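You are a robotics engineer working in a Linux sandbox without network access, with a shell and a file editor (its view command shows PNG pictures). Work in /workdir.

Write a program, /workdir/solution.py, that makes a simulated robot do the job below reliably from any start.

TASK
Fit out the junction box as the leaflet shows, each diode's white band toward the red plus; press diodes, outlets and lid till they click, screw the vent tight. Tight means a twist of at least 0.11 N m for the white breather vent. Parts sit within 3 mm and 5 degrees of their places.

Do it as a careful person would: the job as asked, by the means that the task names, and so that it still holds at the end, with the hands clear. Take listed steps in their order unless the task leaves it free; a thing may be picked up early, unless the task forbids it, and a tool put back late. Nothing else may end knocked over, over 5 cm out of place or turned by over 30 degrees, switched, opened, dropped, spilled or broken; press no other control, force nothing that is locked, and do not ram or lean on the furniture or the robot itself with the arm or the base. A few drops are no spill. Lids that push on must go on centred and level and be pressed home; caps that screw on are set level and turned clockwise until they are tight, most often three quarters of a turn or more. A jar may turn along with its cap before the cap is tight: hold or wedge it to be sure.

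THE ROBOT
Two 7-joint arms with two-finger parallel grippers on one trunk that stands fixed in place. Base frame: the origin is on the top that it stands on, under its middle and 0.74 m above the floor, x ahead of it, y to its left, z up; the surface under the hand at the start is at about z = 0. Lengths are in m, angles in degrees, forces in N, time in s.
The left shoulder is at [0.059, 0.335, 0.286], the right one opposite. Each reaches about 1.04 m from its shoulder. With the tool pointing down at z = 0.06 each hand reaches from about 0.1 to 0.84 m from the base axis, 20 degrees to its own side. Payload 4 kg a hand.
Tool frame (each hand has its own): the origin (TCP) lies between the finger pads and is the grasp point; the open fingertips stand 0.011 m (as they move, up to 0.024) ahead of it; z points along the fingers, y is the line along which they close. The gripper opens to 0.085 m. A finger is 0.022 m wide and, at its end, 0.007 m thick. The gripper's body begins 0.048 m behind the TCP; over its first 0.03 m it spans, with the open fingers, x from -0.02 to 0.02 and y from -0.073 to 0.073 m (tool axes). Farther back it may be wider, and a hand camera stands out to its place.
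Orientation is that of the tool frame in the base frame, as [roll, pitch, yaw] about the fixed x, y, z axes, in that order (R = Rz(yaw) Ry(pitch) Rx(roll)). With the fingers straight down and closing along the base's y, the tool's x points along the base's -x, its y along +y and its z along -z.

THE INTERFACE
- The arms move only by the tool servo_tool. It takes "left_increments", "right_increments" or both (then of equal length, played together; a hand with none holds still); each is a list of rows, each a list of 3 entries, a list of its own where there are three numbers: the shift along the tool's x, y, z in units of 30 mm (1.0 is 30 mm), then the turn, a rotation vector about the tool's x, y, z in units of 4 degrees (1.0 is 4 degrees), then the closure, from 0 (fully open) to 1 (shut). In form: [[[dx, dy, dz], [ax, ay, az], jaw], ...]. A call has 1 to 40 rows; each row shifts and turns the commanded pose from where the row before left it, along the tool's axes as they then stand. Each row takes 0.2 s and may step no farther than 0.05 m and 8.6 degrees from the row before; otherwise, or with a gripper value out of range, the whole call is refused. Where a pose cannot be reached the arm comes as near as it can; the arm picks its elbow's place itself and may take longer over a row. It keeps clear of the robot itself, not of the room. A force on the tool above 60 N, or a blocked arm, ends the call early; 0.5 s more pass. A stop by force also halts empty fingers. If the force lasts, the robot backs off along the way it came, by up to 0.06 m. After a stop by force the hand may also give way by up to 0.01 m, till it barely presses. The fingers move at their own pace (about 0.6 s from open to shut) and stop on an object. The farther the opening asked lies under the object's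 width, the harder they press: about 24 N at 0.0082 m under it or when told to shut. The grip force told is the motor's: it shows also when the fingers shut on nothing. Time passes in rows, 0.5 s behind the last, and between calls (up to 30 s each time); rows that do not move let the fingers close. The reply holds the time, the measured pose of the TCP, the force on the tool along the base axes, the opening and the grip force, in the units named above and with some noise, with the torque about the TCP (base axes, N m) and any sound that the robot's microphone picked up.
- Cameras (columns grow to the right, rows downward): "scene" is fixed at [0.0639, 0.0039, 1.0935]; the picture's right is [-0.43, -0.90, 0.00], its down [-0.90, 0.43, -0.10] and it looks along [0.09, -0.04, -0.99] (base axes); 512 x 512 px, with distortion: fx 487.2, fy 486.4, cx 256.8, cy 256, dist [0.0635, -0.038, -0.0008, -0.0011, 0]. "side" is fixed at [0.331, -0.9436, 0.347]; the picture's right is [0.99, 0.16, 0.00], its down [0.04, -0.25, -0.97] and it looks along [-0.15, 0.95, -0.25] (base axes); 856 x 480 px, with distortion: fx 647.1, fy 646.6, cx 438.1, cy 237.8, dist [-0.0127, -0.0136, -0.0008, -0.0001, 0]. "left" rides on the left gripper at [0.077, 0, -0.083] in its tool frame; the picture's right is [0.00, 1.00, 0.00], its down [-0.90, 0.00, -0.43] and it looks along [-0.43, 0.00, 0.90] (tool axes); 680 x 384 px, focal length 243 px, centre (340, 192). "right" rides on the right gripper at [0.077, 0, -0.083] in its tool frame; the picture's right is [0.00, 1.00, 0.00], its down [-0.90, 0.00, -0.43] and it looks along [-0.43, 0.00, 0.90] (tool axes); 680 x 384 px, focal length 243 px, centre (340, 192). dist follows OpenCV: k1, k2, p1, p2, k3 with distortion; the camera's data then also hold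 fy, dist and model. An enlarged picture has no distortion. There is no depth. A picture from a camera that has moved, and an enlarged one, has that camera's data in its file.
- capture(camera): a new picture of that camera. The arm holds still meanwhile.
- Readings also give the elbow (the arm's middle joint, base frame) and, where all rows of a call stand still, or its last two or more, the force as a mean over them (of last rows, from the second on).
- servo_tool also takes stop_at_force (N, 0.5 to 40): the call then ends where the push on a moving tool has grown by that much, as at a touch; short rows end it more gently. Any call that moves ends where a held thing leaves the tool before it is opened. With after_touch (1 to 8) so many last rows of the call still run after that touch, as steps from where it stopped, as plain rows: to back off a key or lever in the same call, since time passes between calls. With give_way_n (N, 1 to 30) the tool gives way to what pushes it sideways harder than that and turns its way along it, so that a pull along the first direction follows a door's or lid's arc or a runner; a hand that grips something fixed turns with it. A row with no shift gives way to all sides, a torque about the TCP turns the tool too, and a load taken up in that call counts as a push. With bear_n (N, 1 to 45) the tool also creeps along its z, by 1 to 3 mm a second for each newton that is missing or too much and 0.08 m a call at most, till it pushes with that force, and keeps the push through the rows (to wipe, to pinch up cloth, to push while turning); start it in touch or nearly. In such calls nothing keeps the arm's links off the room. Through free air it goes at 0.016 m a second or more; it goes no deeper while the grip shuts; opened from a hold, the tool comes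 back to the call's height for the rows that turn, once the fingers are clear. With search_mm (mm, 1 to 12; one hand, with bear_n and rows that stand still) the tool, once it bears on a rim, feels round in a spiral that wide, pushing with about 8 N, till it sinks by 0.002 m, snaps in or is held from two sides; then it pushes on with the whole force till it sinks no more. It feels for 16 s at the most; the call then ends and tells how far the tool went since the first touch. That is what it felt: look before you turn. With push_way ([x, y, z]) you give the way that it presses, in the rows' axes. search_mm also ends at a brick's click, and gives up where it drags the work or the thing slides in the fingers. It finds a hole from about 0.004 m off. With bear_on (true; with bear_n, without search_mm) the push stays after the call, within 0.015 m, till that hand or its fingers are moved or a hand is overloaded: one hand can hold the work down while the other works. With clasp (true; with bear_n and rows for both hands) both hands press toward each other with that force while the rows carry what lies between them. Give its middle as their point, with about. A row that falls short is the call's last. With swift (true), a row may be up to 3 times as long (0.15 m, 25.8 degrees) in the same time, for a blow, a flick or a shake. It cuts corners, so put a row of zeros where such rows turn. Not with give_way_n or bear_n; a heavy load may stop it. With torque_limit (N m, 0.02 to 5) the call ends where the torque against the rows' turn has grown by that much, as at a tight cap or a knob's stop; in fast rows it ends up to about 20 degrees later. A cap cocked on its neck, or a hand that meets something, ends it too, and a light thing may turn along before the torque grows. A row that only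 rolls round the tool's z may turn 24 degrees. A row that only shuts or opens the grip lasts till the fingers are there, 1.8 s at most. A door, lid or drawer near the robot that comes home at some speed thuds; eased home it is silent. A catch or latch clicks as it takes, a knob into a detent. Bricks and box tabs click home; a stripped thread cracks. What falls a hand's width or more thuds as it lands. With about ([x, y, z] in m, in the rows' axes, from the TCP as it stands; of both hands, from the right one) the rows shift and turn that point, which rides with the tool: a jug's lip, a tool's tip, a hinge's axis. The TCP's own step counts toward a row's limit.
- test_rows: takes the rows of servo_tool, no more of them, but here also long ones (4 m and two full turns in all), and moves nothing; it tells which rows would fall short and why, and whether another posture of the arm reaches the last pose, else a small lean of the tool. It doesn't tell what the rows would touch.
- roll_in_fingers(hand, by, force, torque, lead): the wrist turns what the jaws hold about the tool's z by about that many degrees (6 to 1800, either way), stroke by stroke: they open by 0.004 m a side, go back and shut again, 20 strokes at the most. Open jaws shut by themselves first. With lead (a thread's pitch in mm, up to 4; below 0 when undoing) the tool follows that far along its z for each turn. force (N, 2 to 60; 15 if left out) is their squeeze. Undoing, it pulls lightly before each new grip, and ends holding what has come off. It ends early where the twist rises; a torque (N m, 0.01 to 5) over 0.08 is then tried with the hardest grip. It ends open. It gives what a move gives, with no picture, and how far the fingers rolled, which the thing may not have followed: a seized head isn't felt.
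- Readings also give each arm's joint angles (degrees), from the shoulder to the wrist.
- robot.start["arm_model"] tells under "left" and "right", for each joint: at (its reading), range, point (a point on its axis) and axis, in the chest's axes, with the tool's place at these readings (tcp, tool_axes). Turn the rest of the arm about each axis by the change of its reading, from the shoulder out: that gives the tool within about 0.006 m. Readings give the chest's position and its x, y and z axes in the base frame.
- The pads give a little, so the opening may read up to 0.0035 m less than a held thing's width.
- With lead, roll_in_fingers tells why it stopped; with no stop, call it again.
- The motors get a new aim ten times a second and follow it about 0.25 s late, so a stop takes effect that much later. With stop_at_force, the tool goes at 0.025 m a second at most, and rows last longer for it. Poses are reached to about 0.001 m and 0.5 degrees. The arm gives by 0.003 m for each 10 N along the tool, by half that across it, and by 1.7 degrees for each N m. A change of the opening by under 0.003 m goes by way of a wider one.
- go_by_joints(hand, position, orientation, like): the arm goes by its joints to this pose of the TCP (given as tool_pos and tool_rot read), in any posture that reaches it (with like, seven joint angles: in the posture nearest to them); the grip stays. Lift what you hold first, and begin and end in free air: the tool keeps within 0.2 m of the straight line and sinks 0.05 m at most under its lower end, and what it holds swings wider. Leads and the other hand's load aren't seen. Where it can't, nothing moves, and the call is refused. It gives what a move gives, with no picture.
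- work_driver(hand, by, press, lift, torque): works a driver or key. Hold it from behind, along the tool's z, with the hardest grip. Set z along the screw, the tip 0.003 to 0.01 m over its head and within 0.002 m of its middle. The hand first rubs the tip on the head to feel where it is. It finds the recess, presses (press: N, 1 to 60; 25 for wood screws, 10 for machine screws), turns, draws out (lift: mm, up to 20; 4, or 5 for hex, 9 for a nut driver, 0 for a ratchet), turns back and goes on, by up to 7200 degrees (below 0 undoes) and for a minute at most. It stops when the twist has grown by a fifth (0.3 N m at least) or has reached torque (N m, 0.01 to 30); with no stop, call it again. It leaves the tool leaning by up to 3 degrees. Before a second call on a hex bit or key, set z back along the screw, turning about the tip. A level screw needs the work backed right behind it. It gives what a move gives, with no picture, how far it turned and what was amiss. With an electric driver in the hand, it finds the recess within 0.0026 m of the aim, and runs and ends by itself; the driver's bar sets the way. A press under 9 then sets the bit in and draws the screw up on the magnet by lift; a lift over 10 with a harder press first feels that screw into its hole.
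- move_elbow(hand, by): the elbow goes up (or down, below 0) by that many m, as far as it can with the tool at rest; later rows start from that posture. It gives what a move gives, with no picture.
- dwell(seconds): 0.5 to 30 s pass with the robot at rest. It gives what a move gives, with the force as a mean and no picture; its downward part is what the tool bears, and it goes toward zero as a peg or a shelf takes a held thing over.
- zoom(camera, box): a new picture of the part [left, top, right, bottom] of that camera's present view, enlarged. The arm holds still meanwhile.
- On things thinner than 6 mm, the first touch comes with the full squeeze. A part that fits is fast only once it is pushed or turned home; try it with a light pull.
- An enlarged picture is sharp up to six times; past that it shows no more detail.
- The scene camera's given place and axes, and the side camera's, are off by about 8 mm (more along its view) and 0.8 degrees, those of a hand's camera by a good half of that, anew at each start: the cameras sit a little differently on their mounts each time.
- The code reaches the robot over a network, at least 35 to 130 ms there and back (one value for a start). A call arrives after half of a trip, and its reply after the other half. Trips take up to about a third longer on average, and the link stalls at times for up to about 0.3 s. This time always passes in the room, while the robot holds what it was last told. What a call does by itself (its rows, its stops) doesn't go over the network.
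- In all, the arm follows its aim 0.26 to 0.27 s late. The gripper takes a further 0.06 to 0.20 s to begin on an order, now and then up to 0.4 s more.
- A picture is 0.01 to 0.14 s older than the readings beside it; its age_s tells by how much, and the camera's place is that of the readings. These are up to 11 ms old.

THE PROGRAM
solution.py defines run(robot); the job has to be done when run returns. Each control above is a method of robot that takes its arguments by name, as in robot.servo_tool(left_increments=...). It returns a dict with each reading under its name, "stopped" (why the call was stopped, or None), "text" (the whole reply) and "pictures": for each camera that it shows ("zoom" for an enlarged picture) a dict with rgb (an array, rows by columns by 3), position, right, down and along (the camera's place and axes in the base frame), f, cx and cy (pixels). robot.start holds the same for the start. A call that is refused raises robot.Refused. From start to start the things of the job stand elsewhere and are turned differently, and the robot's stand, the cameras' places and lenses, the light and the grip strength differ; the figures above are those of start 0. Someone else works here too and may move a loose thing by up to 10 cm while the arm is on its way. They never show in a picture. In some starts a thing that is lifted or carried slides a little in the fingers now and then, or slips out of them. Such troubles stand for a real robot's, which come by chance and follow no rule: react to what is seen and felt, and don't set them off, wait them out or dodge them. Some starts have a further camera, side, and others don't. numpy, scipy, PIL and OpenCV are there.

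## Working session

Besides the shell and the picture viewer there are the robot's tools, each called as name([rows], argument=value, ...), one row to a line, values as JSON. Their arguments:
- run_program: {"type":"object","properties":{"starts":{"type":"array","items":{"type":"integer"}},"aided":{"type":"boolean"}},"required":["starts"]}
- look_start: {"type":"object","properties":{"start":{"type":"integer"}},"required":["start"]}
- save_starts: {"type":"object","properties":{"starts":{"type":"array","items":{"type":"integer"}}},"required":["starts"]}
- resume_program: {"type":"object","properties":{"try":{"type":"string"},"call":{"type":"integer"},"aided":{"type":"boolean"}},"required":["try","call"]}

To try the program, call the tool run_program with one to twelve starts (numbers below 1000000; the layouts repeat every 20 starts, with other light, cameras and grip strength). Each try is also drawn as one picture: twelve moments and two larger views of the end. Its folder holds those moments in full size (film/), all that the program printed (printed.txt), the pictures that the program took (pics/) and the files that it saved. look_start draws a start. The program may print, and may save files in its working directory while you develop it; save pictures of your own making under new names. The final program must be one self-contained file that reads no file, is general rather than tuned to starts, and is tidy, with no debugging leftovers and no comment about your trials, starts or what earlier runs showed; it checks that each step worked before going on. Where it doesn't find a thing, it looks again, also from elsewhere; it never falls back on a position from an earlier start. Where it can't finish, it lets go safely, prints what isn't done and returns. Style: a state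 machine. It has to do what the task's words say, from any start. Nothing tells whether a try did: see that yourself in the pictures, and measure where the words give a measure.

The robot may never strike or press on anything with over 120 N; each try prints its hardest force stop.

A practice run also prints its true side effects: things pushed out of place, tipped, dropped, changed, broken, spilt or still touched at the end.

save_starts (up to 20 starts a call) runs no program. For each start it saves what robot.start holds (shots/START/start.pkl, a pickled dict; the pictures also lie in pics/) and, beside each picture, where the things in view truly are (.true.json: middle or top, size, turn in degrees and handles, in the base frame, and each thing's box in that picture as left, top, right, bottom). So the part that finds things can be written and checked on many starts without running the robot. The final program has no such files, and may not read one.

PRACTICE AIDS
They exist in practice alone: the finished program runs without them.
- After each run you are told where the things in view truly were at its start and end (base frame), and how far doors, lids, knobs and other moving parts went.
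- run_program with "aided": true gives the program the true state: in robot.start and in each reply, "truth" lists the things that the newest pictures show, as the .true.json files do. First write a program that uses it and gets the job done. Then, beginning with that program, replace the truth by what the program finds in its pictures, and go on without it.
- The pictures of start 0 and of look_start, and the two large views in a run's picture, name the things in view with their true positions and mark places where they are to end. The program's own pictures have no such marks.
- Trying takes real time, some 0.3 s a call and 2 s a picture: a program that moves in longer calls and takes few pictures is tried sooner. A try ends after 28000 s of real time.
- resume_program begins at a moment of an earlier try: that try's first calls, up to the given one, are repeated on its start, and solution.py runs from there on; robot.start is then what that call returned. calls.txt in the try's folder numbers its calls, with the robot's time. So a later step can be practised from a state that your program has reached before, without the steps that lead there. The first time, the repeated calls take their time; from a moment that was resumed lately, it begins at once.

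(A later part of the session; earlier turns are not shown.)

```bash
cd /workdir; cat src/70_job.py; cat dev/trace.py dev/watch.py dev/tr.sh
```

```text
# ---------------------------------------------------------------- the job

IN_HAND = np.array([2, 0.3, 0.25, 0.7, 4, 1.5])
IN_NEST = np.array([1, 1, 0, 0, 0, 1])
IN_SEAT = np.array([0.5, 0.5, 2, 3, 3, 2])
SETBACKS_A_STEP = 8


class State(Enum):
    SURVEY = auto()
    CALIBRATE = auto()
    FIND = auto()
    PICK = auto()
    SET_DOWN = auto()
    CARRY = auto()
    INSERT = auto()
    PRESS = auto()
    SCREW = auto()
    CHECK = auto()
    RECOVER = auto()
    FINISH = auto()
    DONE = auto()


class Job:
    """The state machine: each state is the method of its name, which returns the next state."""

    def __init__(self, robot):
        self.robot = robot
        self.arms = [Arm(robot, name) for name in ("left", "right")]
        self.trunk = Shape(MAST + [rod("white", arm.shoulder[:2], 110, (0, 360)) for arm in self.arms], 100)
        self.steps = list(STEPS)
        self.fitted = []             # each fitted part's shape and seat
        self.setbacks = 0
        self.scene_mount = np.eye(4)
        self.scene = self.bench = self.housing = None
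        self.visited = []            # places looked at since the scene's picture was taken
        self.last_seen = None        # where the part in work was left or lost
        self.failed = []             # tool poses at which a pick came to nothing
        self.part = self.clutter = self.grip = self.seat = None
        self.held = None             # the part in the tool's frame

    def run(self):
        state = State.SURVEY
        while state is not State.DONE:
            try:
                state = getattr(self, state.name.lower())()
            except (Setback, self.robot.Refused) as trouble:
                print(f"{state.name.lower()}: {trouble}")
                self.setbacks += 1
                if state is State.FINISH:
                    break
                state = State.RECOVER if self.setbacks < SETBACKS_A_STEP else State.FINISH
        print("Not done: " + ", ".join(kind.name for kind, _ in self.steps) if self.steps else "All parts are fitted.")

    # ------------------------------------------------------------ what is known

    @property
    def kind(self):
        return self.steps[0][0]

    def assembly(self):
        return [(HOUSING.shape, self.housing)] + [(shape, self.housing @ seat) for shape, seat in self.fitted]

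    def room(self, tool, opening, clutter=None):
        """How much room the hand has at that pose."""
        points = apply(tool, hand_points(opening))
        low = points[points[:, 2] < max(70, points[:, 2].min() + 1)]
        rooms = [self.trunk.distance(points), 4 * low[:, 2]]
        if self.bench:
            rooms += [self.bench.room(points)]
            rooms += [shape.distance(apply(inverse(pose), low)) for shape, pose in self.assembly()]
        if clutter:
            rooms += [np.maximum(clutter.at(low), (low[:, 2] - 20) / 4)]
        return min(room.min() for room in rooms)

    def use(self, arm):
        if arm is not self.arm:
            self.arm.park()
            self.arm = arm

    def off_seat(self):
        """The held part's pose as seen from its seat."""
        return inverse(self.housing @ self.seat) @ self.arm.pose @ self.held

    # ------------------------------------------------------------ looking

    def viewpoints(self, arm, place, height):
        """Two poses that show the place from different sides with little turning, or None."""
        options = []
        for side, heading in itertools.product(range(0, 360, 45), range(0, 360, 30)):
            pose = hand_pose((0, 0, height), heading)
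            pose[:2, 3] = (place + apply(frame(turn=side * Z), 0.65 * height * X) - (pose @ arm.lens.given)[:3, 3])[:2]
            joints = arm.posture(pose)
            in_view = arm.lens.contains(arm.lens.project(apply(inverse(pose), place)), 55)
            if in_view and joints is not None and self.room(pose, WIDEST) > 25:
                options.append((side, arm.sign * joints[6], pose))
        pairs = [(abs(a[1] - arm.spin) + abs(b[1] - a[1]) + 200 * np.cos(np.radians(a[0] - b[0])), [a[2], b[2]])
                 for a, b in itertools.permutations(options, 2) if a[0] != b[0]]
        return min(pairs, key=lambda pair: pair[0])[1] if pairs else None

    def visit(self, place, height):
        """Takes the handiest arm to each of two viewpoints of the place, yielding at each."""
        def effort(arm):
            return abs(np.linalg.norm((place - arm.shoulder)[:2]) - 430) + 150 * (arm is not self.arm)

        for arm in sorted(self.arms, key=effort):
            poses = self.viewpoints(arm, place, height)
            if poses:
                self.use(arm)
                arm.closure = 0.0
                for pose in poses:
                    arm.travel(pose)
                    yield
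                return

    def leads(self, kind):
        """Yields places where the thing may be, looking ever harder."""
        if self.last_seen is not None:
            yield self.last_seen
        for afresh in (False, True):
            if afresh:
                self.arm.park()
                self.scene, self.visited = overview(self.robot, self.scene_mount), []
            for pose in comb(self.scene, kind, kind.ups if afresh else [Z]) if self.scene else []:
                yield apply(pose, kind.middle)
        for place in itertools.product((400, 260, 120), (0, -190, 190, -380, 380), (0,)):
            for _ in itertools.islice(self.visit(np.array(place), 200), 1):
                for merit, pose in locate([self.arm.look(place, 200)], kind, kind.ups, place, 130)[:2]:
                    if merit > 0.25:
                        yield apply(pose, kind.middle)

    def inspect(self, place):
        """Looks closely at a place; tells whether the part in work lies there."""
        kind = self.kind
        pictures = [self.arm.look(place, kind.radius + 45, self.assembly()) for _ in self.visit(place, CRUISE)]
        sightings = locate(pictures, kind, kind.ups, place, 30) if pictures else []
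        if not sightings or sightings[0][0] < 0.4:
            return False
        self.part = sightings[0][1]
        self.last_seen = apply(self.part, kind.middle)
        self.clutter = clutter_around(pictures, self.last_seen, self.assembly() + [(kind.shape, self.part)])
        return True

    def sight(self, pose, slack, axes=None):
        """The part's pose from a close look at where it should be."""
        picture = self.arm.look(apply(pose, self.kind.middle), self.kind.radius + 10, self.assembly())
        pose = fit([picture], self.kind.shape, pose, slack, 2.5, axes)
        if agreement(picture, self.kind.shape, pose) < 0.55:
            raise Setback(f"the {self.kind.name} is not where it should be")
        return pose

    def sight_in_hand(self):
        tool = self.arm.pose
        if abs(self.arm.opening - self.grip.width) > 4:
            raise Setback(f"the fingers do not hold the {self.kind.name}")
        self.held = inverse(tool) @ self.sight(tool @ self.held, IN_HAND, tool @ frame(18 * Z))

    # ------------------------------------------------------------ choosing

    def seat_for(self, arm, grip):
        """Of the seat's equal poses the one that suits the arm and the grip, or None."""
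        options = []
        for heading in np.arange(0, 360, self.kind.period):
            seat = frame(self.steps[0][1], heading * Z)
            joints = arm.posture(self.housing @ seat @ grip.pose)
            if joints is not None:
                options.append((abs(joints[6]), heading, seat))
        return next((seat for _, _, seat in sorted(options)
                     if self.room(self.housing @ seat @ grip.pose, grip.width + 6) > 0.5), None)

    def choose_grip(self):
        """The best arm and grip for the part as it lies, and the seat that goes with them."""
        up = max(self.kind.ups, key=lambda axis: self.part[2, :3] @ axis)
        best, lowest = None, 400
        for grip, arm in itertools.product(grips(self.kind, up), self.arms):
            if grip.cost > lowest:
                break
            tool = self.part @ grip.pose
            joints = arm.posture(tool)
            if joints is None or arm.posture(raised(tool, 70)) is None:
                continue
            cost = grip.cost + (abs(arm.sign * joints[6] - arm.spin) / 100 if arm is self.arm else 15)
            cost += sum(30 for other, pose in self.failed if other is arm and np.allclose(pose[:3, :3], tool[:3, :3], atol=0.1))
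            cost += squeeze(self.room(tool, grip.opening, self.clutter)) if cost < lowest else 0
            if cost < lowest:
                seat = self.seat_for(arm, grip) if grip.next_up is None else None
                if seat is not None or grip.next_up is not None:
                    best, lowest = (arm, grip, seat), cost
        if best is None:
            raise Setback(f"no grip reaches the {self.kind.name}")
        return best

    def choose_spot(self, up):
        """A pose on bare bench where the held part can be left with that axis up."""
        arm, options = self.arm, []
        for x, y in itertools.product(range(190, 400, 15), range(-330, 331, 15)):
            gap = self.bench.gaps.at(np.array([[x, y, 0.0]]))[0]
            options.append((np.hypot(*(arm.pose[:2, 3] - (x, y))) / 10 - min(gap, self.kind.radius + 50), x, y))
        for _, x, y in sorted(options):
            spots = []
            for heading in range(0, 360, 20):
                spot = frame((x, y, 0), heading * Z) @ self.kind.resting(up)
                tool = spot @ inverse(self.held)
                joints = arm.posture(tool)
                if joints is not None and arm.posture(raised(tool, 70)) is not None \
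                        and self.room(tool, self.grip.opening, self.bench.gaps) > 2:
                    spots.append((abs(arm.sign * joints[6] - arm.spin) + abs(joints[4]), heading, spot))
            if spots:
                return min(spots)[2]
        raise Setback("there is no room to set the part down")

    # ------------------------------------------------------------ the states

    def survey(self):
        for arm in self.arms:
            arm.park()
        self.scene_mount[:] = np.eye(4)
        self.scene = overview(self.robot, self.scene_mount)
        sightings = comb(self.scene, HOUSING, [Z])
        if not sightings:
            raise Setback("the housing is not to be seen")
        self.housing = levelled(sightings[0])
        return State.CALIBRATE

    def calibrate(self):
        """Finds how each camera sits on its mount, from several views of the empty housing."""
        rough = self.housing[:3, 3]
        for arm in self.arms:
            self.use(arm)
            pictures, poses = [], []
            for spin, aside, height in ((-80, 0, 110), (-80, 90, 210), (80, -90, 210), (80, 0, 110)):
                arm.travel(hand_pose(rough + height * Z, arm.bearing(rough) + 180 + spin) @ frame((-30, aside, 0)))
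                picture = arm.look(rough + 20 * Z, 110)
                for _, pose in locate([picture], HOUSING, [Z], rough, 45)[:1]:
                    pictures.append(picture)
                    poses.append(fit_at_any_depth(picture, HOUSING.shape, levelled(pose)))
            if len(pictures) < 3:
                raise Setback("the hand's camera does not find the housing")
            self.housing = fit_mount(pictures, HOUSING.shape, poses)
            if min(agreement(picture, HOUSING.shape, self.housing) for picture in pictures) < 0.55:
                raise Setback("the views of the housing disagree")
        self.scene_mount[:] = inverse(self.scene.given) @ frame(self.housing[:3, 3] - rough) @ self.scene.given
        self.bench = Bench(self.scene, self.housing)
        return State.FIND

    def find(self):
        for place in self.leads(self.kind):
            fresh = place is self.last_seen or all(np.linalg.norm(place - other) > 15 for other in self.visited)
            if fresh and self.bench.room(place[None] * (1, 1, 0))[0] > 0:
                self.visited.append(place)
                self.last_seen = None
                if self.inspect(place):
                    return State.PICK
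        raise Setback(f"no {self.kind.name} is to be seen")

    def pick(self):
        arm, self.grip, self.seat = self.choose_grip()
        grip = self.grip
        self.failed.append((arm, self.part @ grip.pose))
        self.use(arm)
        arm.closure = 1 - grip.opening / WIDEST
        arm.travel(raised(self.part @ grip.pose, 55))
        for height in (20, 0):
            self.part = self.sight(self.part, ON_BENCH)
            if not arm.feel(raised(self.part @ grip.pose, height), 5):
                raise Setback(f"the fingers meet something beside the {self.kind.name}")
        self.part = self.sight(self.part, ON_BENCH)
        arm.open_to(0)
        self.held = inverse(arm.pose) @ self.part
        self.held[1, 3] -= (self.held @ grip.pose @ frame(18 * Z))[1, 3]
        arm.rise(12)
        self.sight_in_hand()
        self.failed = []
        return State.CARRY if grip.next_up is None else State.SET_DOWN

    def set_down(self):
        """Stands the part on bare bench, turned as the grip allows, to take it anew."""
        arm = self.arm
        spot = self.choose_spot(Z if self.grip.next_up is None else self.grip.next_up)
        arm.travel(raised(spot @ inverse(self.held), 30), 85)
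        self.sight_in_hand()
        arm.feel(raised(spot @ inverse(self.held), 4), 5)
        arm.feel(raised(spot @ inverse(self.held), -4), 1)
        self.last_seen = apply(spot, self.kind.middle)
        self.let_go()
        return State.FIND

    def let_go(self):
        self.arm.open_to(self.grip.width + 8)
        self.held = None
        self.arm.rise(25)

    def carry(self):
        """Brings the part just over its seat, measuring both with the same camera."""
        arm, kind = self.arm, self.kind
        goal = raised(self.housing @ self.seat @ inverse(self.held), max(kind.entry + 10, RIM + 10 - self.seat[2, 3]))
        arm.travel(goal, goal[2, 3])
        self.sight_in_hand()
        picture = arm.look(apply(self.housing, 20 * Z), 85, self.assembly()[1:] + [(kind.shape, arm.pose @ self.held)])
        self.housing = fit([picture], HOUSING.shape, self.housing, IN_NEST, 1.5)
        for tolerance in (0.4, 0.5, 0.6, 0.7):
            arm.feel(raised(self.housing @ self.seat @ inverse(self.held), kind.entry + 2.5), 5)
            if np.hypot(*self.off_seat()[:2, 3]) < tolerance:
                break
        return State.INSERT

    def insert(self):
        arm, kind = self.arm, self.kind
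        arm.heard = ""
        arm.feel(raised(arm.pose, -self.off_seat()[2, 3] - 2), 1.5)
        if self.off_seat()[2, 3] > kind.entry - 2.5:
            arm.bear(10, 5, search_mm=2.5)
        if self.off_seat()[2, 3] > 1:
            arm.bear(8, 10)
        self.sight_in_hand()
        if kind is VENT:
            return State.SCREW
        if self.off_seat()[2, 3] > kind.entry - 2.5:
            raise Setback(f"the {kind.name} does not go in")
        self.let_go()
        return State.PRESS if kind.push else State.CHECK

    def press(self):
        """Presses on the part's top with the shut fingers."""
        arm, kind = self.arm, self.kind
        top = hand_pose(apply(self.housing @ self.seat, (kind.top + fingertip(0)) * Z), heading_of(arm.pose @ DOWN))
        arm.open_to(0)
        arm.feel(raised(top, arm.pose[2, 3] - top[2, 3]), 5)
        arm.feel(raised(top, -3), 2)
        for force in (12, 20, 30, 42):
            arm.bear(force, 8)
            if "click" in arm.heard:
                break
        proud = arm.pose[2, 3] - top[2, 3]
        arm.rise(15)
        arm.open_to(60)
        if proud > 1.2:
            raise Setback(f"the {kind.name} does not click home")
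        return State.CHECK

    def screw(self):
        arm = self.arm
        arm.reading = self.robot.roll_in_fingers(hand=arm.name, by=1080, force=15, torque=0.16, lead=1.5)
        self.let_go()
        return State.CHECK

    def check(self):
        """Looks whether the part sits in its seat."""
        off = inverse(self.housing @ self.seat) @ self.sight(self.housing @ self.seat, IN_SEAT)
        if np.linalg.norm(off[:3, 3]) > 2 or np.linalg.norm(turn_of(off)) > 4:
            print("OFF", off[:3, 3], turn_of(off))
        self.fitted.append((self.steps.pop(0)[0].shape, self.seat))
        self.setbacks, self.last_seen = 0, None
        return State.FIND if self.steps else State.FINISH

    def recover(self):
        arm = self.arm
        if self.bench is None:
            return State.SURVEY
        if self.held is not None and abs(arm.opening - self.grip.width) < 4:
            arm.rise(20)
            return State.SET_DOWN
        if self.held is not None:
            self.held = self.scene = self.last_seen = None
        arm.rise(max(0.0, CRUISE - arm.pose[2, 3]))
        return State.FIND

    def finish(self):
        if self.held is not None:
            self.set_down()
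        self.arm.park()
        return State.DONE


def run(robot):
    Job(robot).run()
import pickle as _pk, time as _tm
class Tap:
    """dev only: logs calls and keeps pictures"""
    def __init__(s, robot, verbose=True):
        s._r = robot; s.start = robot.start; s.Refused = robot.Refused; s.log = []; s.tag = ''; s.n = 0; s.t0 = _tm.time(); s.v = verbose; s.truth = robot.start.get('truth'); s.last = robot.start; s.lines = []
    def say(s, *a):
        s.lines.append(' '.join(str(np.round(x, 2).tolist()) if isinstance(x, (np.ndarray, np.floating, float)) else str(x) for x in a))
    def __getattr__(s, name):
        f = getattr(s._r, name)
        def g(**kw):
            r = f(**kw); s.n += 1
            s.truth = r.get('truth', s.truth)
            for k, v in r['pictures'].items():
                d = dict(v); d['rgb'] = cv2.imencode('.jpg', np.asarray(v['rgb'])[:, :, ::-1], [cv2.IMWRITE_JPEG_QUALITY, 97, cv2.IMWRITE_JPEG_SAMPLING_FACTOR, 0x111111])[1]
                d.update(tag=s.tag, cam=kw.get('camera'), n=s.n, truth=r.get('truth'), read={a: b for a, b in s.last.items() if a.startswith(('left_', 'right_'))}); s.log.append(d)
            if 'time' in r:
                s.last = r
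                h = kw.get('hand') or ('left' if 'left_increments' in kw else 'right')
                txt = ' | '.join(l for l in r['text'].split('\n') if l.split(':')[0] not in s.start and not l.startswith(('right joints', 'left joints', 'stops so far')))
                opt = {k: v for k, v in kw.items() if 'incr' not in k and k not in ('hand', 'position', 'orientation', 'like')}
                s.say(' #%d' % s.n, r['time'], '' if name == 'servo_tool' else name, h[0], opt or '', (np.array(r[h+'_tool_pos'])*1000).round(1), 'F', r[h+'_ft_force'], 'M', r[h+'_moment'], 'w', round(r[h+'_gripper_width']*1000, 1), r[h+'_gripper_force'], txt.replace("the force on the tool changed by as much as was asked; the commanded pose now lies on the row's line, as far along as the tool got", 'TOUCH'))
            elif name == 'test_rows' and 'short' in r['text']: s.say(' #%d' % s.n, r['text'], s.last['left_joint angles'], s.last['right_joint angles'])
            return r
        return g
    def save(s):
        _pk.dump(s.log, open('log.pkl', 'wb')); open('trace.txt', 'w').write('\n'.join(s.lines)+'\n'); print('real %.0f s' % (_tm.time()-s.t0))
_fit, _locate = fit, locate
def _err(a, b): d = inverse(b) @ a; return np.r_[d[:3, 3], turn_of(d)]
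_KINDS = (HOUSING, BLOCK, DIODE, RED_OUTLET, BLUE_OUTLET, LID, VENT)
RESUME = None
def watched(robot, cls=None):
    global fit, locate
    R = Tap(robot); depth = [0]
    def fit(pictures, shape, pose, *a, **k):
        q = _fit(pictures, shape, pose, *a, **k)
        if not depth[0] and R.tag != 'calibrate':
            name = ([k.name for k in _KINDS if k.shape is shape]+['other'])[0]
            R.log[-1].setdefault('fits', []).append((name, q)); R.log[-1]['camera'] = pictures[-1].camera
            R.say('   fit', name, _err(q, pose), agreement(pictures[-1], shape, q))
        return q
    def locate(pictures, kind, *a, **k):
        depth[0] += 1; r = _locate(pictures, kind, *a, **k); depth[0] -= 1
        if len(pictures) > 1:
            R.say('   locate', kind.name, [(round(float(m), 2), p[:3, 3].round(1).tolist(), p[2, :3].round(2).tolist()) for m, p in r[:2]])
            for d, p in zip(R.log[-len(pictures):], pictures):
                d['camera'] = p.camera; d['place'] = a[1]
                if r: d.setdefault('fits', []).append((kind.name, r[0][1]))
        return r
    job = (cls or Job)(R); R.snaps = {}
    def wrap(name):
        f = getattr(job, name)
        def g():
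            R.tag = name; R.say('==', name.upper(), job.kind.name if job.steps else '', 'call', R.n, 'cpu %.0f' % _tm.process_time())
            R.snaps[R.n] = _pk.loads(_pk.dumps(dict(state=name, done=len(job.fitted), seats=[s for _, s in job.fitted], arm=job.arm.name, grip=job.grip and vars(job.grip),
                arms=[(a.mount, a.lens.given, a.closure) for a in job.arms], **{k: getattr(job, k) for k in ('housing', 'held', 'seat', 'part', 'last_seen', 'scene_mount')})))
            try: return f()
            except (Setback, R.Refused) as e: R.say('!! SETBACK', e); raise
            finally:
                if name == 'pick' and job.grip: R.say('   grip', job.arm.name, job.grip.width, job.grip.opening, job.grip.cost, job.grip.next_up)
        setattr(job, name, g)
    for s in State:
        if s is not State.DONE: wrap(s.name.lower())
    off = job.off_seat; last = [0]
    def off_seat():
        o = off()
        if last[0] != R.n: R.say('   off', _err(o, np.eye(4))); last[0] = R.n
        return o
    job.off_seat = off_seat
    return R, job
def run(robot):
    R, job = watched(robot)
    try: job.run()
    finally: R.save(); _pk.dump(R.snaps, open('snaps.pkl', 'wb'))
#!/bin/bash
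# compact trace: only lines with contact, stop texts, and notes
grep -vE "^ #[0-9]+ [0-9.]+  [lr] (\{'stop_at_force': [0-9.]+\})? \[.*w [0-9.]+ [0-9.]+ $" "$1/trace.txt" | sed -E "s/ M \[[^]]*\]//; s/(left|right)_mean force: \[[^]]*\]( \| )?//g; s/, .push_way.: \[[^]]*\]//; s/\{'//g; s/'//g; s/, / /g; s/\(right hand\)|\(left hand\)//; s/stop_at_force/saf/" | cut -c1-${2:-210}
```

```bash
cd /workdir; ls runs | tail -20; ls runs/014_start12; dev/tr.sh runs/014_start12 200 | tail -150
```

```text
003_start0
004_start0
005_start0
006_start0
007_start0
008_start0
009_start0
010_start21
010_start26
010_start29
011_start16
011_start18
011_start4
011_start5
012_start10
013_start3
013_start30
014_start12
014_start3
calls.txt
film
film.png
log.pkl
pics
printed.txt
snaps.pkl
solution.py
trace.txt
 #284 402.3  r  [384.3 -107.0 48.9] F [-1.2 -0.1 0.5] w 21.9 0.1 
== PRESS diode call 285 cpu 63
 #286 405.1  r  [384.2 -106.5 73.5] F [-0.2 -0.3 -0.4] w 0.1 32.7 
 #288 409.0  r saf: 4} [383.4 -106.9 56.4] F [0.0 -0.6 1.5] w 0.1 32.7 stopped in row 11 : TOUCH
 #289 411.2  r bear_n: 12} [383.8 -107.0 55.7] F [-3.0 -1.4 11.1] w 0.1 31.7 
 #290 413.4  r bear_n: 20} [383.8 -107.0 55.6] F [-3.8 -2.2 19.0] w 0.1 32.0 
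 #291 415.6  r bear_n: 30} [383.8 -107.0 55.5] F [-6.9 -4.2 29.8] w 0.1 31.4 
 #292 417.8  r bear_n: 42} [383.8 -107.1 55.4] F [-8.5 -6.9 41.4] w 0.1 31.8 
 #294 420.8  r  [383.9 -106.3 70.6] F [-1.1 -0.2 -0.7] w 60.2 0.0 
== CHECK diode call 294 cpu 63
   fit diode [0.27 0.31 -0.83 0.66 0.34 -0.01] 0.89
== FIND red outlet call 295 cpu 63
 #297 425.7  r  [235.7 2.7 97.9] F [0.7 -0.7 0.4] w 85.2 0.1 
 #300 427.9  r  [326.4 -7.0 102.9] F [-0.4 -0.5 1.1] w 85.2 0.1 
   locate red outlet [(0.81 [261.1 72.1 -0.1] [0.02 0.0 1.0]) (0.63 [261.0 71.8 19.8] [0.02 0.0 -1.0])]
== PICK red outlet call 301 cpu 66
 #303 431.6  r  [248.4 58.1 80.7] F [0.6 -0.4 0.5] w 29.4 0.1 
   fit red outlet [-0.16 -0.22 -0.11 -0.18 -0.18 -0.23] 0.94
   fit red outlet [0.01 -0.14 -0.13 -0.07 0.05 -0.05] 0.93
   fit red outlet [-0.47 0.12 -0.09 -0.11 -0.01 0.08] 0.96
 #309 437.5  r  [247.4 55.8 27.3] F [0.0 0.2 1.6] w 18.0 41.6 
   fit red outlet [-0.13 -0.27 -0.18 0.49 0.34 -0.39] 0.93
   grip right 17.8 29.8 0.0 None
== CARRY red outlet call 311 cpu 67
 #313 441.4  r  [307.9 -39.9 73.7] F [-0.9 -0.5 0.7] w 18.0 41.6 
   fit red outlet [-0.13 0.01 -0.19 0.09 0.13 0.18] 0.93
   fit housing [0.02 0.23 0.0 0.0 0.0 -0.05] 0.88
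   off [0.07 0.38 22.66 0.42 -0.06 0.11]
== INSERT red outlet call 316 cpu 67
 #317 444.5  r saf: 4} [310.7 -40.3 63.5] F [-0.2 -0.3 0.9] w 18.0 42.0 stopped in row 5 : TOUCH
   off [0.97 0.14 19.16 0.42 -0.06 0.01]
 #318 447.6  r bear_n: 10 search_mm: 2.5} [308.8 -41.2 43.3] F [-0.5 -1.9 0.2] w 18.0 41.5 the right tool went since the first touch: [-0.0008 -0.0008 -0.0186] | heard: snap | stopped in row 5 : it sa
   off [-0.73 -0.96 -0.89 0.02 -0.46 0.01]
   fit red outlet [0.36 -0.05 0.37 -0.05 -0.6 0.08] 0.95
   off [-0.38 -1.0 -0.52 -0.03 -1.06 0.09]
 #320 448.9  r  [308.7 -41.1 43.2] F [-0.6 -0.3 0.2] w 26.3 0.1 
== PRESS red outlet call 321 cpu 67
 #322 451.7  r  [308.6 -40.9 67.9] F [0.2 -0.1 0.2] w 0.0 31.7 
 #324 455.4  r saf: 4} [330.3 -40.8 59.6] F [0.7 -0.3 1.7] w 0.0 32.0 stopped in row 6 : TOUCH
 #325 457.6  r bear_n: 12} [330.5 -40.4 59.4] F [-1.4 -2.0 12.7] w 0.0 32.1 
 #326 459.8  r bear_n: 20} [330.2 -40.3 59.2] F [-3.8 -2.2 21.4] w 0.0 31.5 
 #327 462.0  r bear_n: 30} [330.2 -40.1 59.1] F [-4.8 -4.9 31.5] w 0.0 31.7 
 #328 464.2  r bear_n: 42} [330.2 -40.1 59.0] F [-6.6 -6.2 40.2] w 0.0 31.8 
 #330 467.4  r  [330.6 -41.4 74.0] F [0.0 -0.1 -0.1] w 60.7 0.1 
== CHECK red outlet call 330 cpu 67
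   fit red outlet [-0.2 -0.58 -0.62 0.1 -0.97 -0.2] 0.97
== FIND blue outlet call 331 cpu 67
 #333 472.5  r  [151.0 -54.2 101.0] F [-0.5 -0.4 0.1] w 85.2 0.1 
 #336 475.7  r  [188.4 -115.3 99.7] F [-0.5 -0.3 1.0] w 85.2 0.0 
   locate blue outlet [(0.83 [224.9 -119.3 -0.2] [0.01 -0.0 1.0]) (0.57 [225.0 -119.3 19.8] [0.01 0.0 -1.0])]
== PICK blue outlet call 337 cpu 71
 #339 481.9  r  [241.9 -110.3 80.4] F [0.3 -0.1 -1.0] w 30.3 0.1 
   fit blue outlet [0.37 0.1 -0.1 -0.12 -0.09 0.1] 0.87
   fit blue outlet [-0.06 0.13 -0.09 0.17 0.05 -0.01] 0.9
   fit blue outlet [0.03 0.12 -0.1 -0.05 -0.1 0.01] 0.89
 #345 487.9  r  [242.2 -108.0 27.6] F [0.5 -0.2 0.1] w 18.0 41.8 
   fit blue outlet [0.17 0.4 0.08 0.18 -0.39 -0.07] 0.84
   grip right 17.8 29.8 0.0 None
== CARRY blue outlet call 347 cpu 71
 #349 494.3  r  [308.8 -118.1 73.6] F [0.0 0.7 0.3] w 18.0 42.4 
   fit blue outlet [0.2 0.06 -0.08 0.22 -0.01 0.06] 0.8
   fit housing [0.1 -0.24 0.0 0.0 0.0 -0.04] 0.9
   off [-1.08 -0.39 22.59 0.16 0.23 -0.04]
   off [0.82 -0.04 21.89 0.26 0.23 -0.04]
   off [0.86 -0.3 23.07 -0.24 -0.28 0.46]
   off [-0.28 0.82 22.79 -0.24 0.23 -0.04]
== INSERT blue outlet call 355 cpu 72
 #356 503.2  r saf: 4} [309.1 -119.0 44.2] F [-0.6 -1.0 0.6] w 18.0 41.9 heard: snap | stopped in row 18 : TOUCH
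   off [0.07 -0.08 -0.21 -0.24 -0.07 -0.04]
   fit blue outlet [-0.13 -0.23 0.33 0.03 -0.73 0.35] 0.81
   off [-0.06 -0.31 0.12 -0.22 -0.8 0.31]
 #358 504.7  r  [309.1 -119.0 44.1] F [-0.1 -0.4 0.8] w 26.4 0.1 
== PRESS blue outlet call 359 cpu 72
 #360 507.4  r  [308.5 -119.3 68.9] F [0.4 0.2 -0.4] w 0.2 31.0 
 #362 511.2  r saf: 4} [330.2 -118.6 59.6] F [0.2 0.6 0.7] w 0.2 31.7 stopped in row 7 : TOUCH
 #363 513.4  r bear_n: 12} [330.4 -118.4 59.4] F [-1.5 -0.9 9.8] w 0.2 32.4 
 #364 515.6  r bear_n: 20} [331.1 -118.2 59.1] F [-3.8 -2.3 21.3] w 0.2 31.6 
 #365 517.8  r bear_n: 30} [331.2 -118.1 59.0] F [-3.1 -2.5 30.7] w 0.2 31.6 
 #366 520.0  r bear_n: 42} [331.2 -118.1 58.8] F [-6.0 -4.3 42.6] w 0.2 31.5 
 #368 523.0  r  [329.6 -118.2 76.4] F [0.7 0.3 -0.1] w 60.3 0.0 
== CHECK blue outlet call 368 cpu 72
   fit blue outlet [-0.12 0.23 -0.12 -0.09 -0.87 -0.18] 0.88
== FIND lid call 369 cpu 72
 #371 528.8  r  [302.8 -403.5 99.1] F [-0.1 -0.4 0.3] w 85.2 0.1 
 #374 531.1  r  [433.4 -406.6 100.7] F [0.0 0.9 -0.6] w 85.2 0.0 
   locate lid [(0.75 [368.2 -332.2 0.1] [0.0 0.0 1.0])]
== PICK lid call 375 cpu 74
 #377 534.8  r  [367.3 -333.1 90.7] F [-0.3 -0.3 0.2] w 35.2 0.1 
   fit lid [-0.18 0.27 -0.04 -0.32 -0.24 0.02] 0.85
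   fit lid [0.09 -0.05 -0.06 0.11 0.14 0.01] 0.85
   fit lid [-0.14 0.06 0.03 -0.07 -0.02 0.09] 0.88
 #383 540.9  r  [368.3 -333.3 34.9] F [0.3 0.8 -0.6] w 22.8 42.1 
   fit lid [-0.28 0.01 0.03 -0.04 0.07 -0.16] 0.89
   grip right 23.4 35.4 0.0 None
== CARRY lid call 385 cpu 75
 #387 545.4  r  [379.6 -80.4 80.2] F [0.3 0.1 -1.3] w 22.8 41.5 
   fit lid [0.0 0.0 0.03 -0.07 0.06 0.06] 0.88
   fit housing [-0.54 0.07 0.0 0.0 0.0 0.04] 0.59
   off [0.84 0.17 8.79 0.47 0.13 0.05]
   off [0.42 0.0 8.88 -0.13 -0.17 -0.15]
== INSERT lid call 391 cpu 75
 #392 550.0  r saf: 4} [377.2 -79.4 69.2] F [-1.0 1.2 -0.3] w 22.8 41.9 stopped in row 6 : TOUCH
   off [0.62 -0.3 4.38 -0.13 -0.17 -0.05]
 #393 567.4  r bear_n: 10 search_mm: 2.5} [377.8 -80.8 66.1] F [-0.5 1.4 7.2] w 22.8 41.5 the right tool went since the first touch: [0.0003 -0.001 -0.0001]
   off [-0.22 0.99 1.29 -0.32 0.23 -1.45]
 #394 570.0  r bear_n: 8} [377.9 -81.1 66.1] F [0.6 1.6 7.6] w 22.8 41.3 
   fit lid [0.06 0.34 0.05 -0.0 -0.18 0.51] 0.8
   off [-0.26 1.69 1.33 -0.23 0.05 -0.34]
 #396 572.0  r  [377.7 -81.1 66.2] F [-0.9 0.1 0.0] w 31.4 0.1 
== PRESS lid call 397 cpu 75
 #398 574.8  r  [375.6 -83.2 85.8] F [-0.4 0.0 0.4] w 0.0 31.8 
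 #400 577.8  r saf: 4} [378.2 -79.1 77.2] F [0.8 0.3 0.6] w 0.0 31.9 stopped in row 7 : TOUCH
 #401 580.0  r bear_n: 12} [378.4 -78.7 76.9] F [-2.7 -1.9 13.2] w 0.0 32.0 
 #402 582.2  r bear_n: 20} [378.8 -78.4 75.9] F [-3.5 -3.5 20.7] w 0.0 32.1 heard: snap
 #403 584.4  r bear_n: 30} [379.2 -78.2 75.8] F [-4.1 -2.9 28.5] w 0.0 32.2 
 #404 586.6  r bear_n: 42} [379.2 -77.9 75.8] F [-6.4 -5.0 42.3] w 0.0 31.9 
 #406 589.6  r  [378.9 -79.3 90.0] F [0.6 0.3 0.1] w 60.5 0.0 
== CHECK lid call 406 cpu 75
   fit lid [-0.76 0.25 0.49 -0.23 -0.0 0.09] 0.85
== FIND vent call 407 cpu 76
 #409 592.4  r  [323.8 -82.0 101.1] F [0.5 0.7 0.0] w 85.2 0.0 
 #412 594.4  r  [230.8 -69.7 100.1] F [0.0 -0.2 0.6] w 85.2 0.2 
   locate vent [(0.88 [256.7 -4.2 0.3] [0.0 0.0 1.0]) (0.38 [254.4 -4.4 18.8] [0.01 0.0 -1.0])]
== PICK vent call 413 cpu 77
 #415 596.8  r  [255.8 -4.7 87.5] F [-1.1 0.3 0.3] w 33.5 0.1 
   fit vent [0.37 -0.14 -0.03 -0.22 0.47 0.08] 0.91
   fit vent [-0.22 0.03 -0.03 0.26 0.24 -0.01] 0.76
   fit vent [0.29 -0.03 -0.05 0.37 -0.13 0.61] 0.88
 #421 602.2  r  [259.5 -4.5 33.5] F [-0.4 0.8 0.9] w 21.7 42.3 
   fit vent [0.17 0.23 -0.05 0.22 0.57 -0.27] 0.69
   grip right 21.7 33.7 0.0 None
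== CARRY vent call 423 cpu 77
 #425 607.0  r  [377.0 -79.7 94.2] F [0.1 -0.4 0.1] w 21.7 41.5 
   fit vent [0.18 -0.29 -0.04 -0.85 -0.36 -0.22] 0.83
   fit housing [0.75 -0.62 0.0 0.0 0.0 -0.09] 0.79
   off [-0.16 0.09 10.19 0.09 0.16 -0.25]
== INSERT vent call 428 cpu 78
 #429 610.5  r saf: 4} [377.4 -80.6 83.2] F [-0.6 -0.8 -0.1] w 21.7 41.7 stopped in row 6 : TOUCH
   off [-0.14 -0.16 5.29 0.33 -0.05 -0.15]
 #430 627.7  r bear_n: 10 search_mm: 2.5} [376.9 -81.1 82.9] F [-3.1 -0.2 9.2] w 21.7 42.4 the right tool went since the first touch: [-0.0003 -0.0005 -0.0001]
   off [-0.06 -0.86 4.99 0.17 0.43 -0.55]
 #431 630.3  r bear_n: 8} [377.1 -81.1 82.9] F [-2.1 0.2 9.5] w 21.7 42.0 
   fit vent [0.01 -0.05 -0.0 0.34 -0.16 -0.13] 0.86
== SCREW vent call 432 cpu 78
 #433 692.7 roll_in_fingers r by: 1080 force: 15 torque: 0.16 lead: 1.5} [378.0 -80.4 80.3] F [0.7 -0.2 0.0] w 32.1 0.1 fingers rolled: 940.0 | strokes: 6
 #434 694.2  r  [378.1 -80.5 80.3] F [-0.2 -0.5 1.0] w 29.8 0.1 
== CHECK vent call 435 cpu 78
   fit vent [-0.07 -0.17 1.24 -0.47 -0.38 -0.66] 0.94
== FINISH  call 436 cpu 78
 #438 700.7  r  [188.6 -646.9 232.8] F [0.9 0.2 -0.2] w 29.8 0.2 
```

View /workdir/start0/pics/000_scene.png

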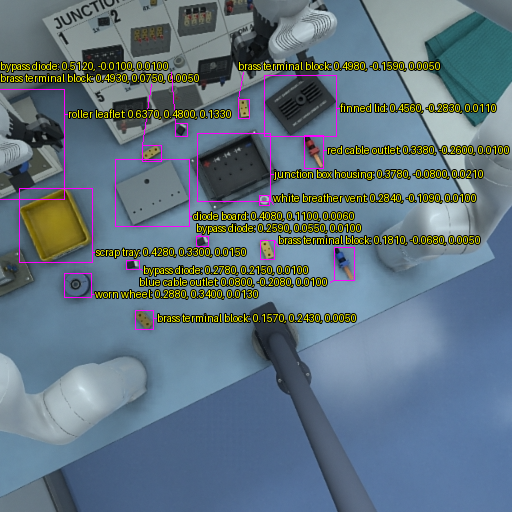

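```bash
cd /workdir; cat runs/014_start12/printed.txt; tail -8 runs/014_start12/calls.txt | cut -c1-400; echo; cat runs/014_start3/printed.txt; dev/tr.sh runs/014_start3 230 | grep -n -A60 "FIND lid" | head -90
```

```text
pick: the terminal block is not where it should be
All parts are fitted.
real 992 s
431 630.3 s servo_tool
432 630.3 s zoom
433 692.7 s roll_in_fingers
434 694.2 s servo_tool
435 695.6 s servo_tool
436 695.7 s zoom
437 695.9 s test_rows
438 700.7 s servo_tool

insert: the terminal block is not where it should be
OFF [ 0.12384211 -0.56611856  3.05227821] [-7.28301354  0.67544644 -0.04473868]
find: no lid is to be seen
find: no lid is to be seen
find: it found no way there; nothing moved
find: it found no way there; nothing moved
find: it found no way there; nothing moved
find: it found no way there; nothing moved
find: it found no way there; nothing moved
find: it found no way there; nothing moved
Not done: lid, vent
real 997 s
331:== FIND lid call 372 cpu 62
332- #374 529.4  l  [192.1 649.8 229.2] F [-0.5 -0.2 -1.0] w 60.6 0.0 
333- #376 533.6  r  [482.4 -227.3 99.4] F [0.2 -0.7 -0.3] w 84.7 0.1 
334- #379 536.0  r  [354.1 -229.1 101.1] F [0.3 -0.4 -0.4] w 84.7 0.1 
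335-   locate lid [(0.16 [431.0 -279.7 -0.0] [-0.0 -0.0 1.0])]
336- #382 540.9  r  [189.1 -649.2 226.2] F [0.0 0.1 -0.3] w 84.7 0.0 
337- #393 550.4  r  [325.3 129.5 202.7] F [0.2 0.3 0.4] w 84.7 0.1 
338- #396 553.3  r  [300.3 -57.9 98.6] F [0.4 0.5 0.0] w 84.7 0.1 
339- #399 555.6  r  [309.2 -149.9 101.2] F [0.0 1.5 0.5] w 84.7 0.1 
340-   locate lid []
341- #402 557.9  r  [323.1 -57.7 201.0] F [0.2 -0.3 -0.1] w 84.7 0.1 
342- #405 561.1  r  [337.2 -325.5 96.8] F [0.1 0.1 -0.2] w 84.7 0.0 
343- #408 563.4  r  [328.2 -230.7 101.2] F [-0.9 -0.8 -0.3] w 84.7 0.0 
344-   locate lid [(0.34 [412.3 -303.3 -0.0] [0.02 -0.01 1.0])]
345- #411 567.7  r  [269.3 213.5 199.6] F [-0.3 0.5 -0.9] w 84.7 0.0 
346- #414 571.9  r  [323.5 -250.8 201.1] F [0.2 0.1 0.0] w 84.7 0.0 
347- #417 575.9  r  [187.3 -649.4 228.2] F [-0.4 0.0 0.3] w 84.7 0.0 
348- #419 579.9  l  [269.4 357.0 200.6] F [0.0 -0.6 0.7] w 85.1 0.0 
349- #422 583.8  l  [389.5 76.3 200.9] F [0.4 -0.5 0.5] w 85.1 0.0 
350- #425 586.7  l  [388.1 -110.6 199.1] F [-0.1 -0.1 -0.9] w 85.1 0.1 
351- #428 591.1  l  [283.8 315.6 199.7] F [-0.4 1.3 0.2] w 85.1 0.0 
352- #431 596.0  l  [233.3 -248.1 199.8] F [0.5 0.4 -0.1] w 85.1 0.0 
353- #434 601.7  l  [219.0 318.0 200.1] F [-0.6 -0.3 -0.4] w 85.1 0.1 
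354- #437 607.6  l  [196.1 -128.9 199.2] F [0.7 -0.2 0.2] w 85.1 0.0 
355- #440 610.2  l  [56.5 -151.5 200.9] F [0.4 -0.2 0.0] w 85.1 0.0 
356- #443 619.2  l  [190.6 649.5 228.8] F [0.4 -0.5 -0.6] w 85.1 0.1 
357- #445 625.8  r  [251.6 112.4 198.9] F [0.4 -0.4 0.7] w 84.7 0.0 
358- #448 634.0  r  [45.2 -510.0 197.9] F [0.0 -0.2 -0.2] w 84.7 0.1 
359- #451 637.0  r  [189.2 -650.5 228.5] F [1.0 0.5 -0.9] w 84.7 0.0 
360- #453 639.8  l  [41.6 509.8 199.8] F [-0.6 0.5 -0.9] w 85.1 0.0 
361-!! SETBACK no lid is to be seen
362-== RECOVER lid call 454 cpu 72
363- #455 641.2  l  [41.6 510.1 199.8] F [0.4 0.1 -0.3] w 85.1 0.1 
364:== FIND lid call 455 cpu 72
365- #457 645.3  l  [189.9 651.6 229.7] F [-0.5 0.4 -0.6] w 85.1 0.0 
366- #468 653.8  l  [309.7 64.4 201.1] F [-1.1 0.2 -1.0] w 85.1 0.2 
367- #471 656.2  l  [311.1 26.4 100.1] F [-0.2 0.7 0.5] w 85.1 0.0 
368- #474 658.3  l  [443.2 25.9 99.3] F [0.2 -0.5 0.8] w 85.1 0.1 
369-   locate lid [(0.15 [381.3 -22.6 0.0] [0.0 0.0 1.0])]
370- #477 661.6  l  [265.4 -114.0 201.9] F [0.2 0.2 0.0] w 85.1 0.0 
371- #480 665.7  l  [324.8 317.8 198.8] F [0.9 -1.3 -0.1] w 85.1 0.1 
372- #483 669.4  l  [189.3 653.5 231.3] F [0.0 -0.8 -0.3] w 85.1 0.0 
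373- #485 672.8  r  [267.0 -355.3 200.1] F [0.1 0.5 -0.6] w 84.7 0.1 
374- #488 676.6  r  [191.7 -650.5 227.5] F [0.1 0.4 0.7] w 84.7 0.1 
375- #490 679.2  l  [335.9 466.4 199.4] F [-0.2 -0.3 0.4] w 85.1 0.1 
376- #493 684.0  l  [128.9 78.8 200.3] F [0.3 0.3 1.0] w 85.1 0.1 
377- #496 687.2  l  [129.8 -112.3 199.3] F [-0.2 -0.5 0.0] w 85.1 0.0 
378- #499 691.5  l  [275.5 281.2 203.9] F [0.2 -0.5 -0.8] w 85.1 0.0 
379- #502 696.4  l  [284.8 -250.7 199.7] F [-0.5 0.5 0.2] w 85.1 0.0 
380- #505 700.9  l  [288.6 248.3 199.2] F [-0.1 0.5 0.3] w 85.1 0.0 
381- #508 704.5  l  [146.8 129.6 199.9] F [0.3 0.2 0.2] w 85.1 0.1 
382- #511 707.9  l  [246.3 -110.9 202.6] F [0.3 0.5 -0.6] w 85.1 0.1 
383- #514 714.8  l  [191.9 649.7 225.8] F [-0.9 0.1 -1.1] w 85.1 0.0 
384- #516 723.2  r  [56.2 153.0 199.6] F [0.1 0.0 0.6] w 84.7 0.1 
385- #520 734.2  r  [47.2 -509.4 200.2] F [0.5 -0.1 -0.4] w 84.7 0.1 
386- #523 740.8  r  [187.7 -650.0 231.7] F [0.0 -0.1 -0.3] w 84.7 0.0 
387- #525 744.1  l  [43.2 507.6 199.2] F [-0.7 -0.1 -0.3] w 85.1 0.1 
388-!! SETBACK no lid is to be seen
389-== RECOVER lid call 526 cpu 80
390- #527 745.5  l  [43.2 507.8 199.2] F [-0.1 -0.4 0.1] w 85.1 0.0 
391:== FIND lid call 527 cpu 80
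392- #529 749.8  l  [190.9 650.8 231.3] F [-0.7 0.3 0.3] w 85.1 0.1 
393- #540 757.8  l  [304.4 66.3 199.6] F [-0.3 0.0 0.2] w 85.1 0.1 
394- #543 760.3  l  [442.4 25.2 101.5] F [0.1 0.3 -0.4] w 85.1 0.1 
395- #546 762.4  l  [312.3 23.2 99.3] F [-0.6 -0.6 0.2] w 85.1 0.0 
396-   locate lid [(0.15 [377.8 -26.5 -0.0] [-0.0 -0.01 1.0])]
397- #549 765.3  l  [268.0 -112.4 198.3] F [-0.5 -0.4 0.1] w 85.1 0.0 
398- #552 768.5  l  [269.3 165.1 201.4] F [-0.5 -0.3 0.3] w 85.1 0.0 
399- #555 773.5  l  [190.3 649.3 231.9] F [0.6 0.1 0.2] w 85.1 0.1 
400- #556 right hand would fall short: row 15 16 17 18 19 (row 15: joint 1 3 at its end (1 is at the shoulder); short by 0.02 m and 6.0 degrees; another posture of the arm reaches the last pose) [-38.6 10.8 34.6 111.1 -6.8 60.2 29.4] 
401- #557 774.7  r  [187.6 -650.0 231.6] F [-0.5 -0.3 -0.4] w 84.7 0.0 
402-!! SETBACK it found no way there; nothing moved
403-== RECOVER lid call 557 cpu 84
404- #558 775.9  r  [187.6 -650.0 231.6] F [0.1 -0.1 0.0] w 84.7 0.2 
405:== FIND lid call 558 cpu 84
406- #568 right hand would fall short: row 12 13 14 15 16 17 18 19 20 21 22 23 24 25 (row 12: joint 1 3 at its end (1 is at the shoulder); short by 0.018 m and 3.0 degrees; another posture of the arm reaches the last pose) [-38.6 10.7
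407- #569 781.8  r  [187.6 -650.0 231.6] F [0.0 0.2 0.5] w 84.7 0.2 
408-!! SETBACK it found no way there; nothing moved
409-== RECOVER lid call 569 cpu 88
410- #570 782.9  r  [187.6 -650.0 231.6] F [1.2 0.1 0.5] w 84.7 0.0 
411:== FIND lid call 570 cpu 88
412- #580 right hand would fall short: row 12 13 14 15 16 17 18 19 20 21 22 23 24 25 (row 12: joint 1 3 at its end (1 is at the shoulder); short by 0.018 m and 3.0 degrees; another posture of the arm reaches the last pose) [-38.6 10.7
413- #581 788.6  r  [187.6 -650.0 231.6] F [-1.5 -0.3 -0.6] w 84.7 0.1 
414-!! SETBACK it found no way there; nothing moved
415-== RECOVER lid call 581 cpu 91
416- #582 789.8  r  [187.6 -650.0 231.6] F [-0.3 -0.1 -0.3] w 84.7 0.1 
417:== FIND lid call 582 cpu 91
418- #592 right hand would fall short: row 12 13 14 15 16 17 18 19 20 21 22 23 24 25 (row 12: joint 1 3 at its end (1 is at the shoulder); short by 0.018 m and 3.0 degrees; another posture of the arm reaches the last pose) [-38.6 10.7
419- #593 796.5  r  [187.6 -650.0 231.6] F [0.0 0.3 0.0] w 84.7 0.1 
420-!! SETBACK it found no way there; nothing moved
```

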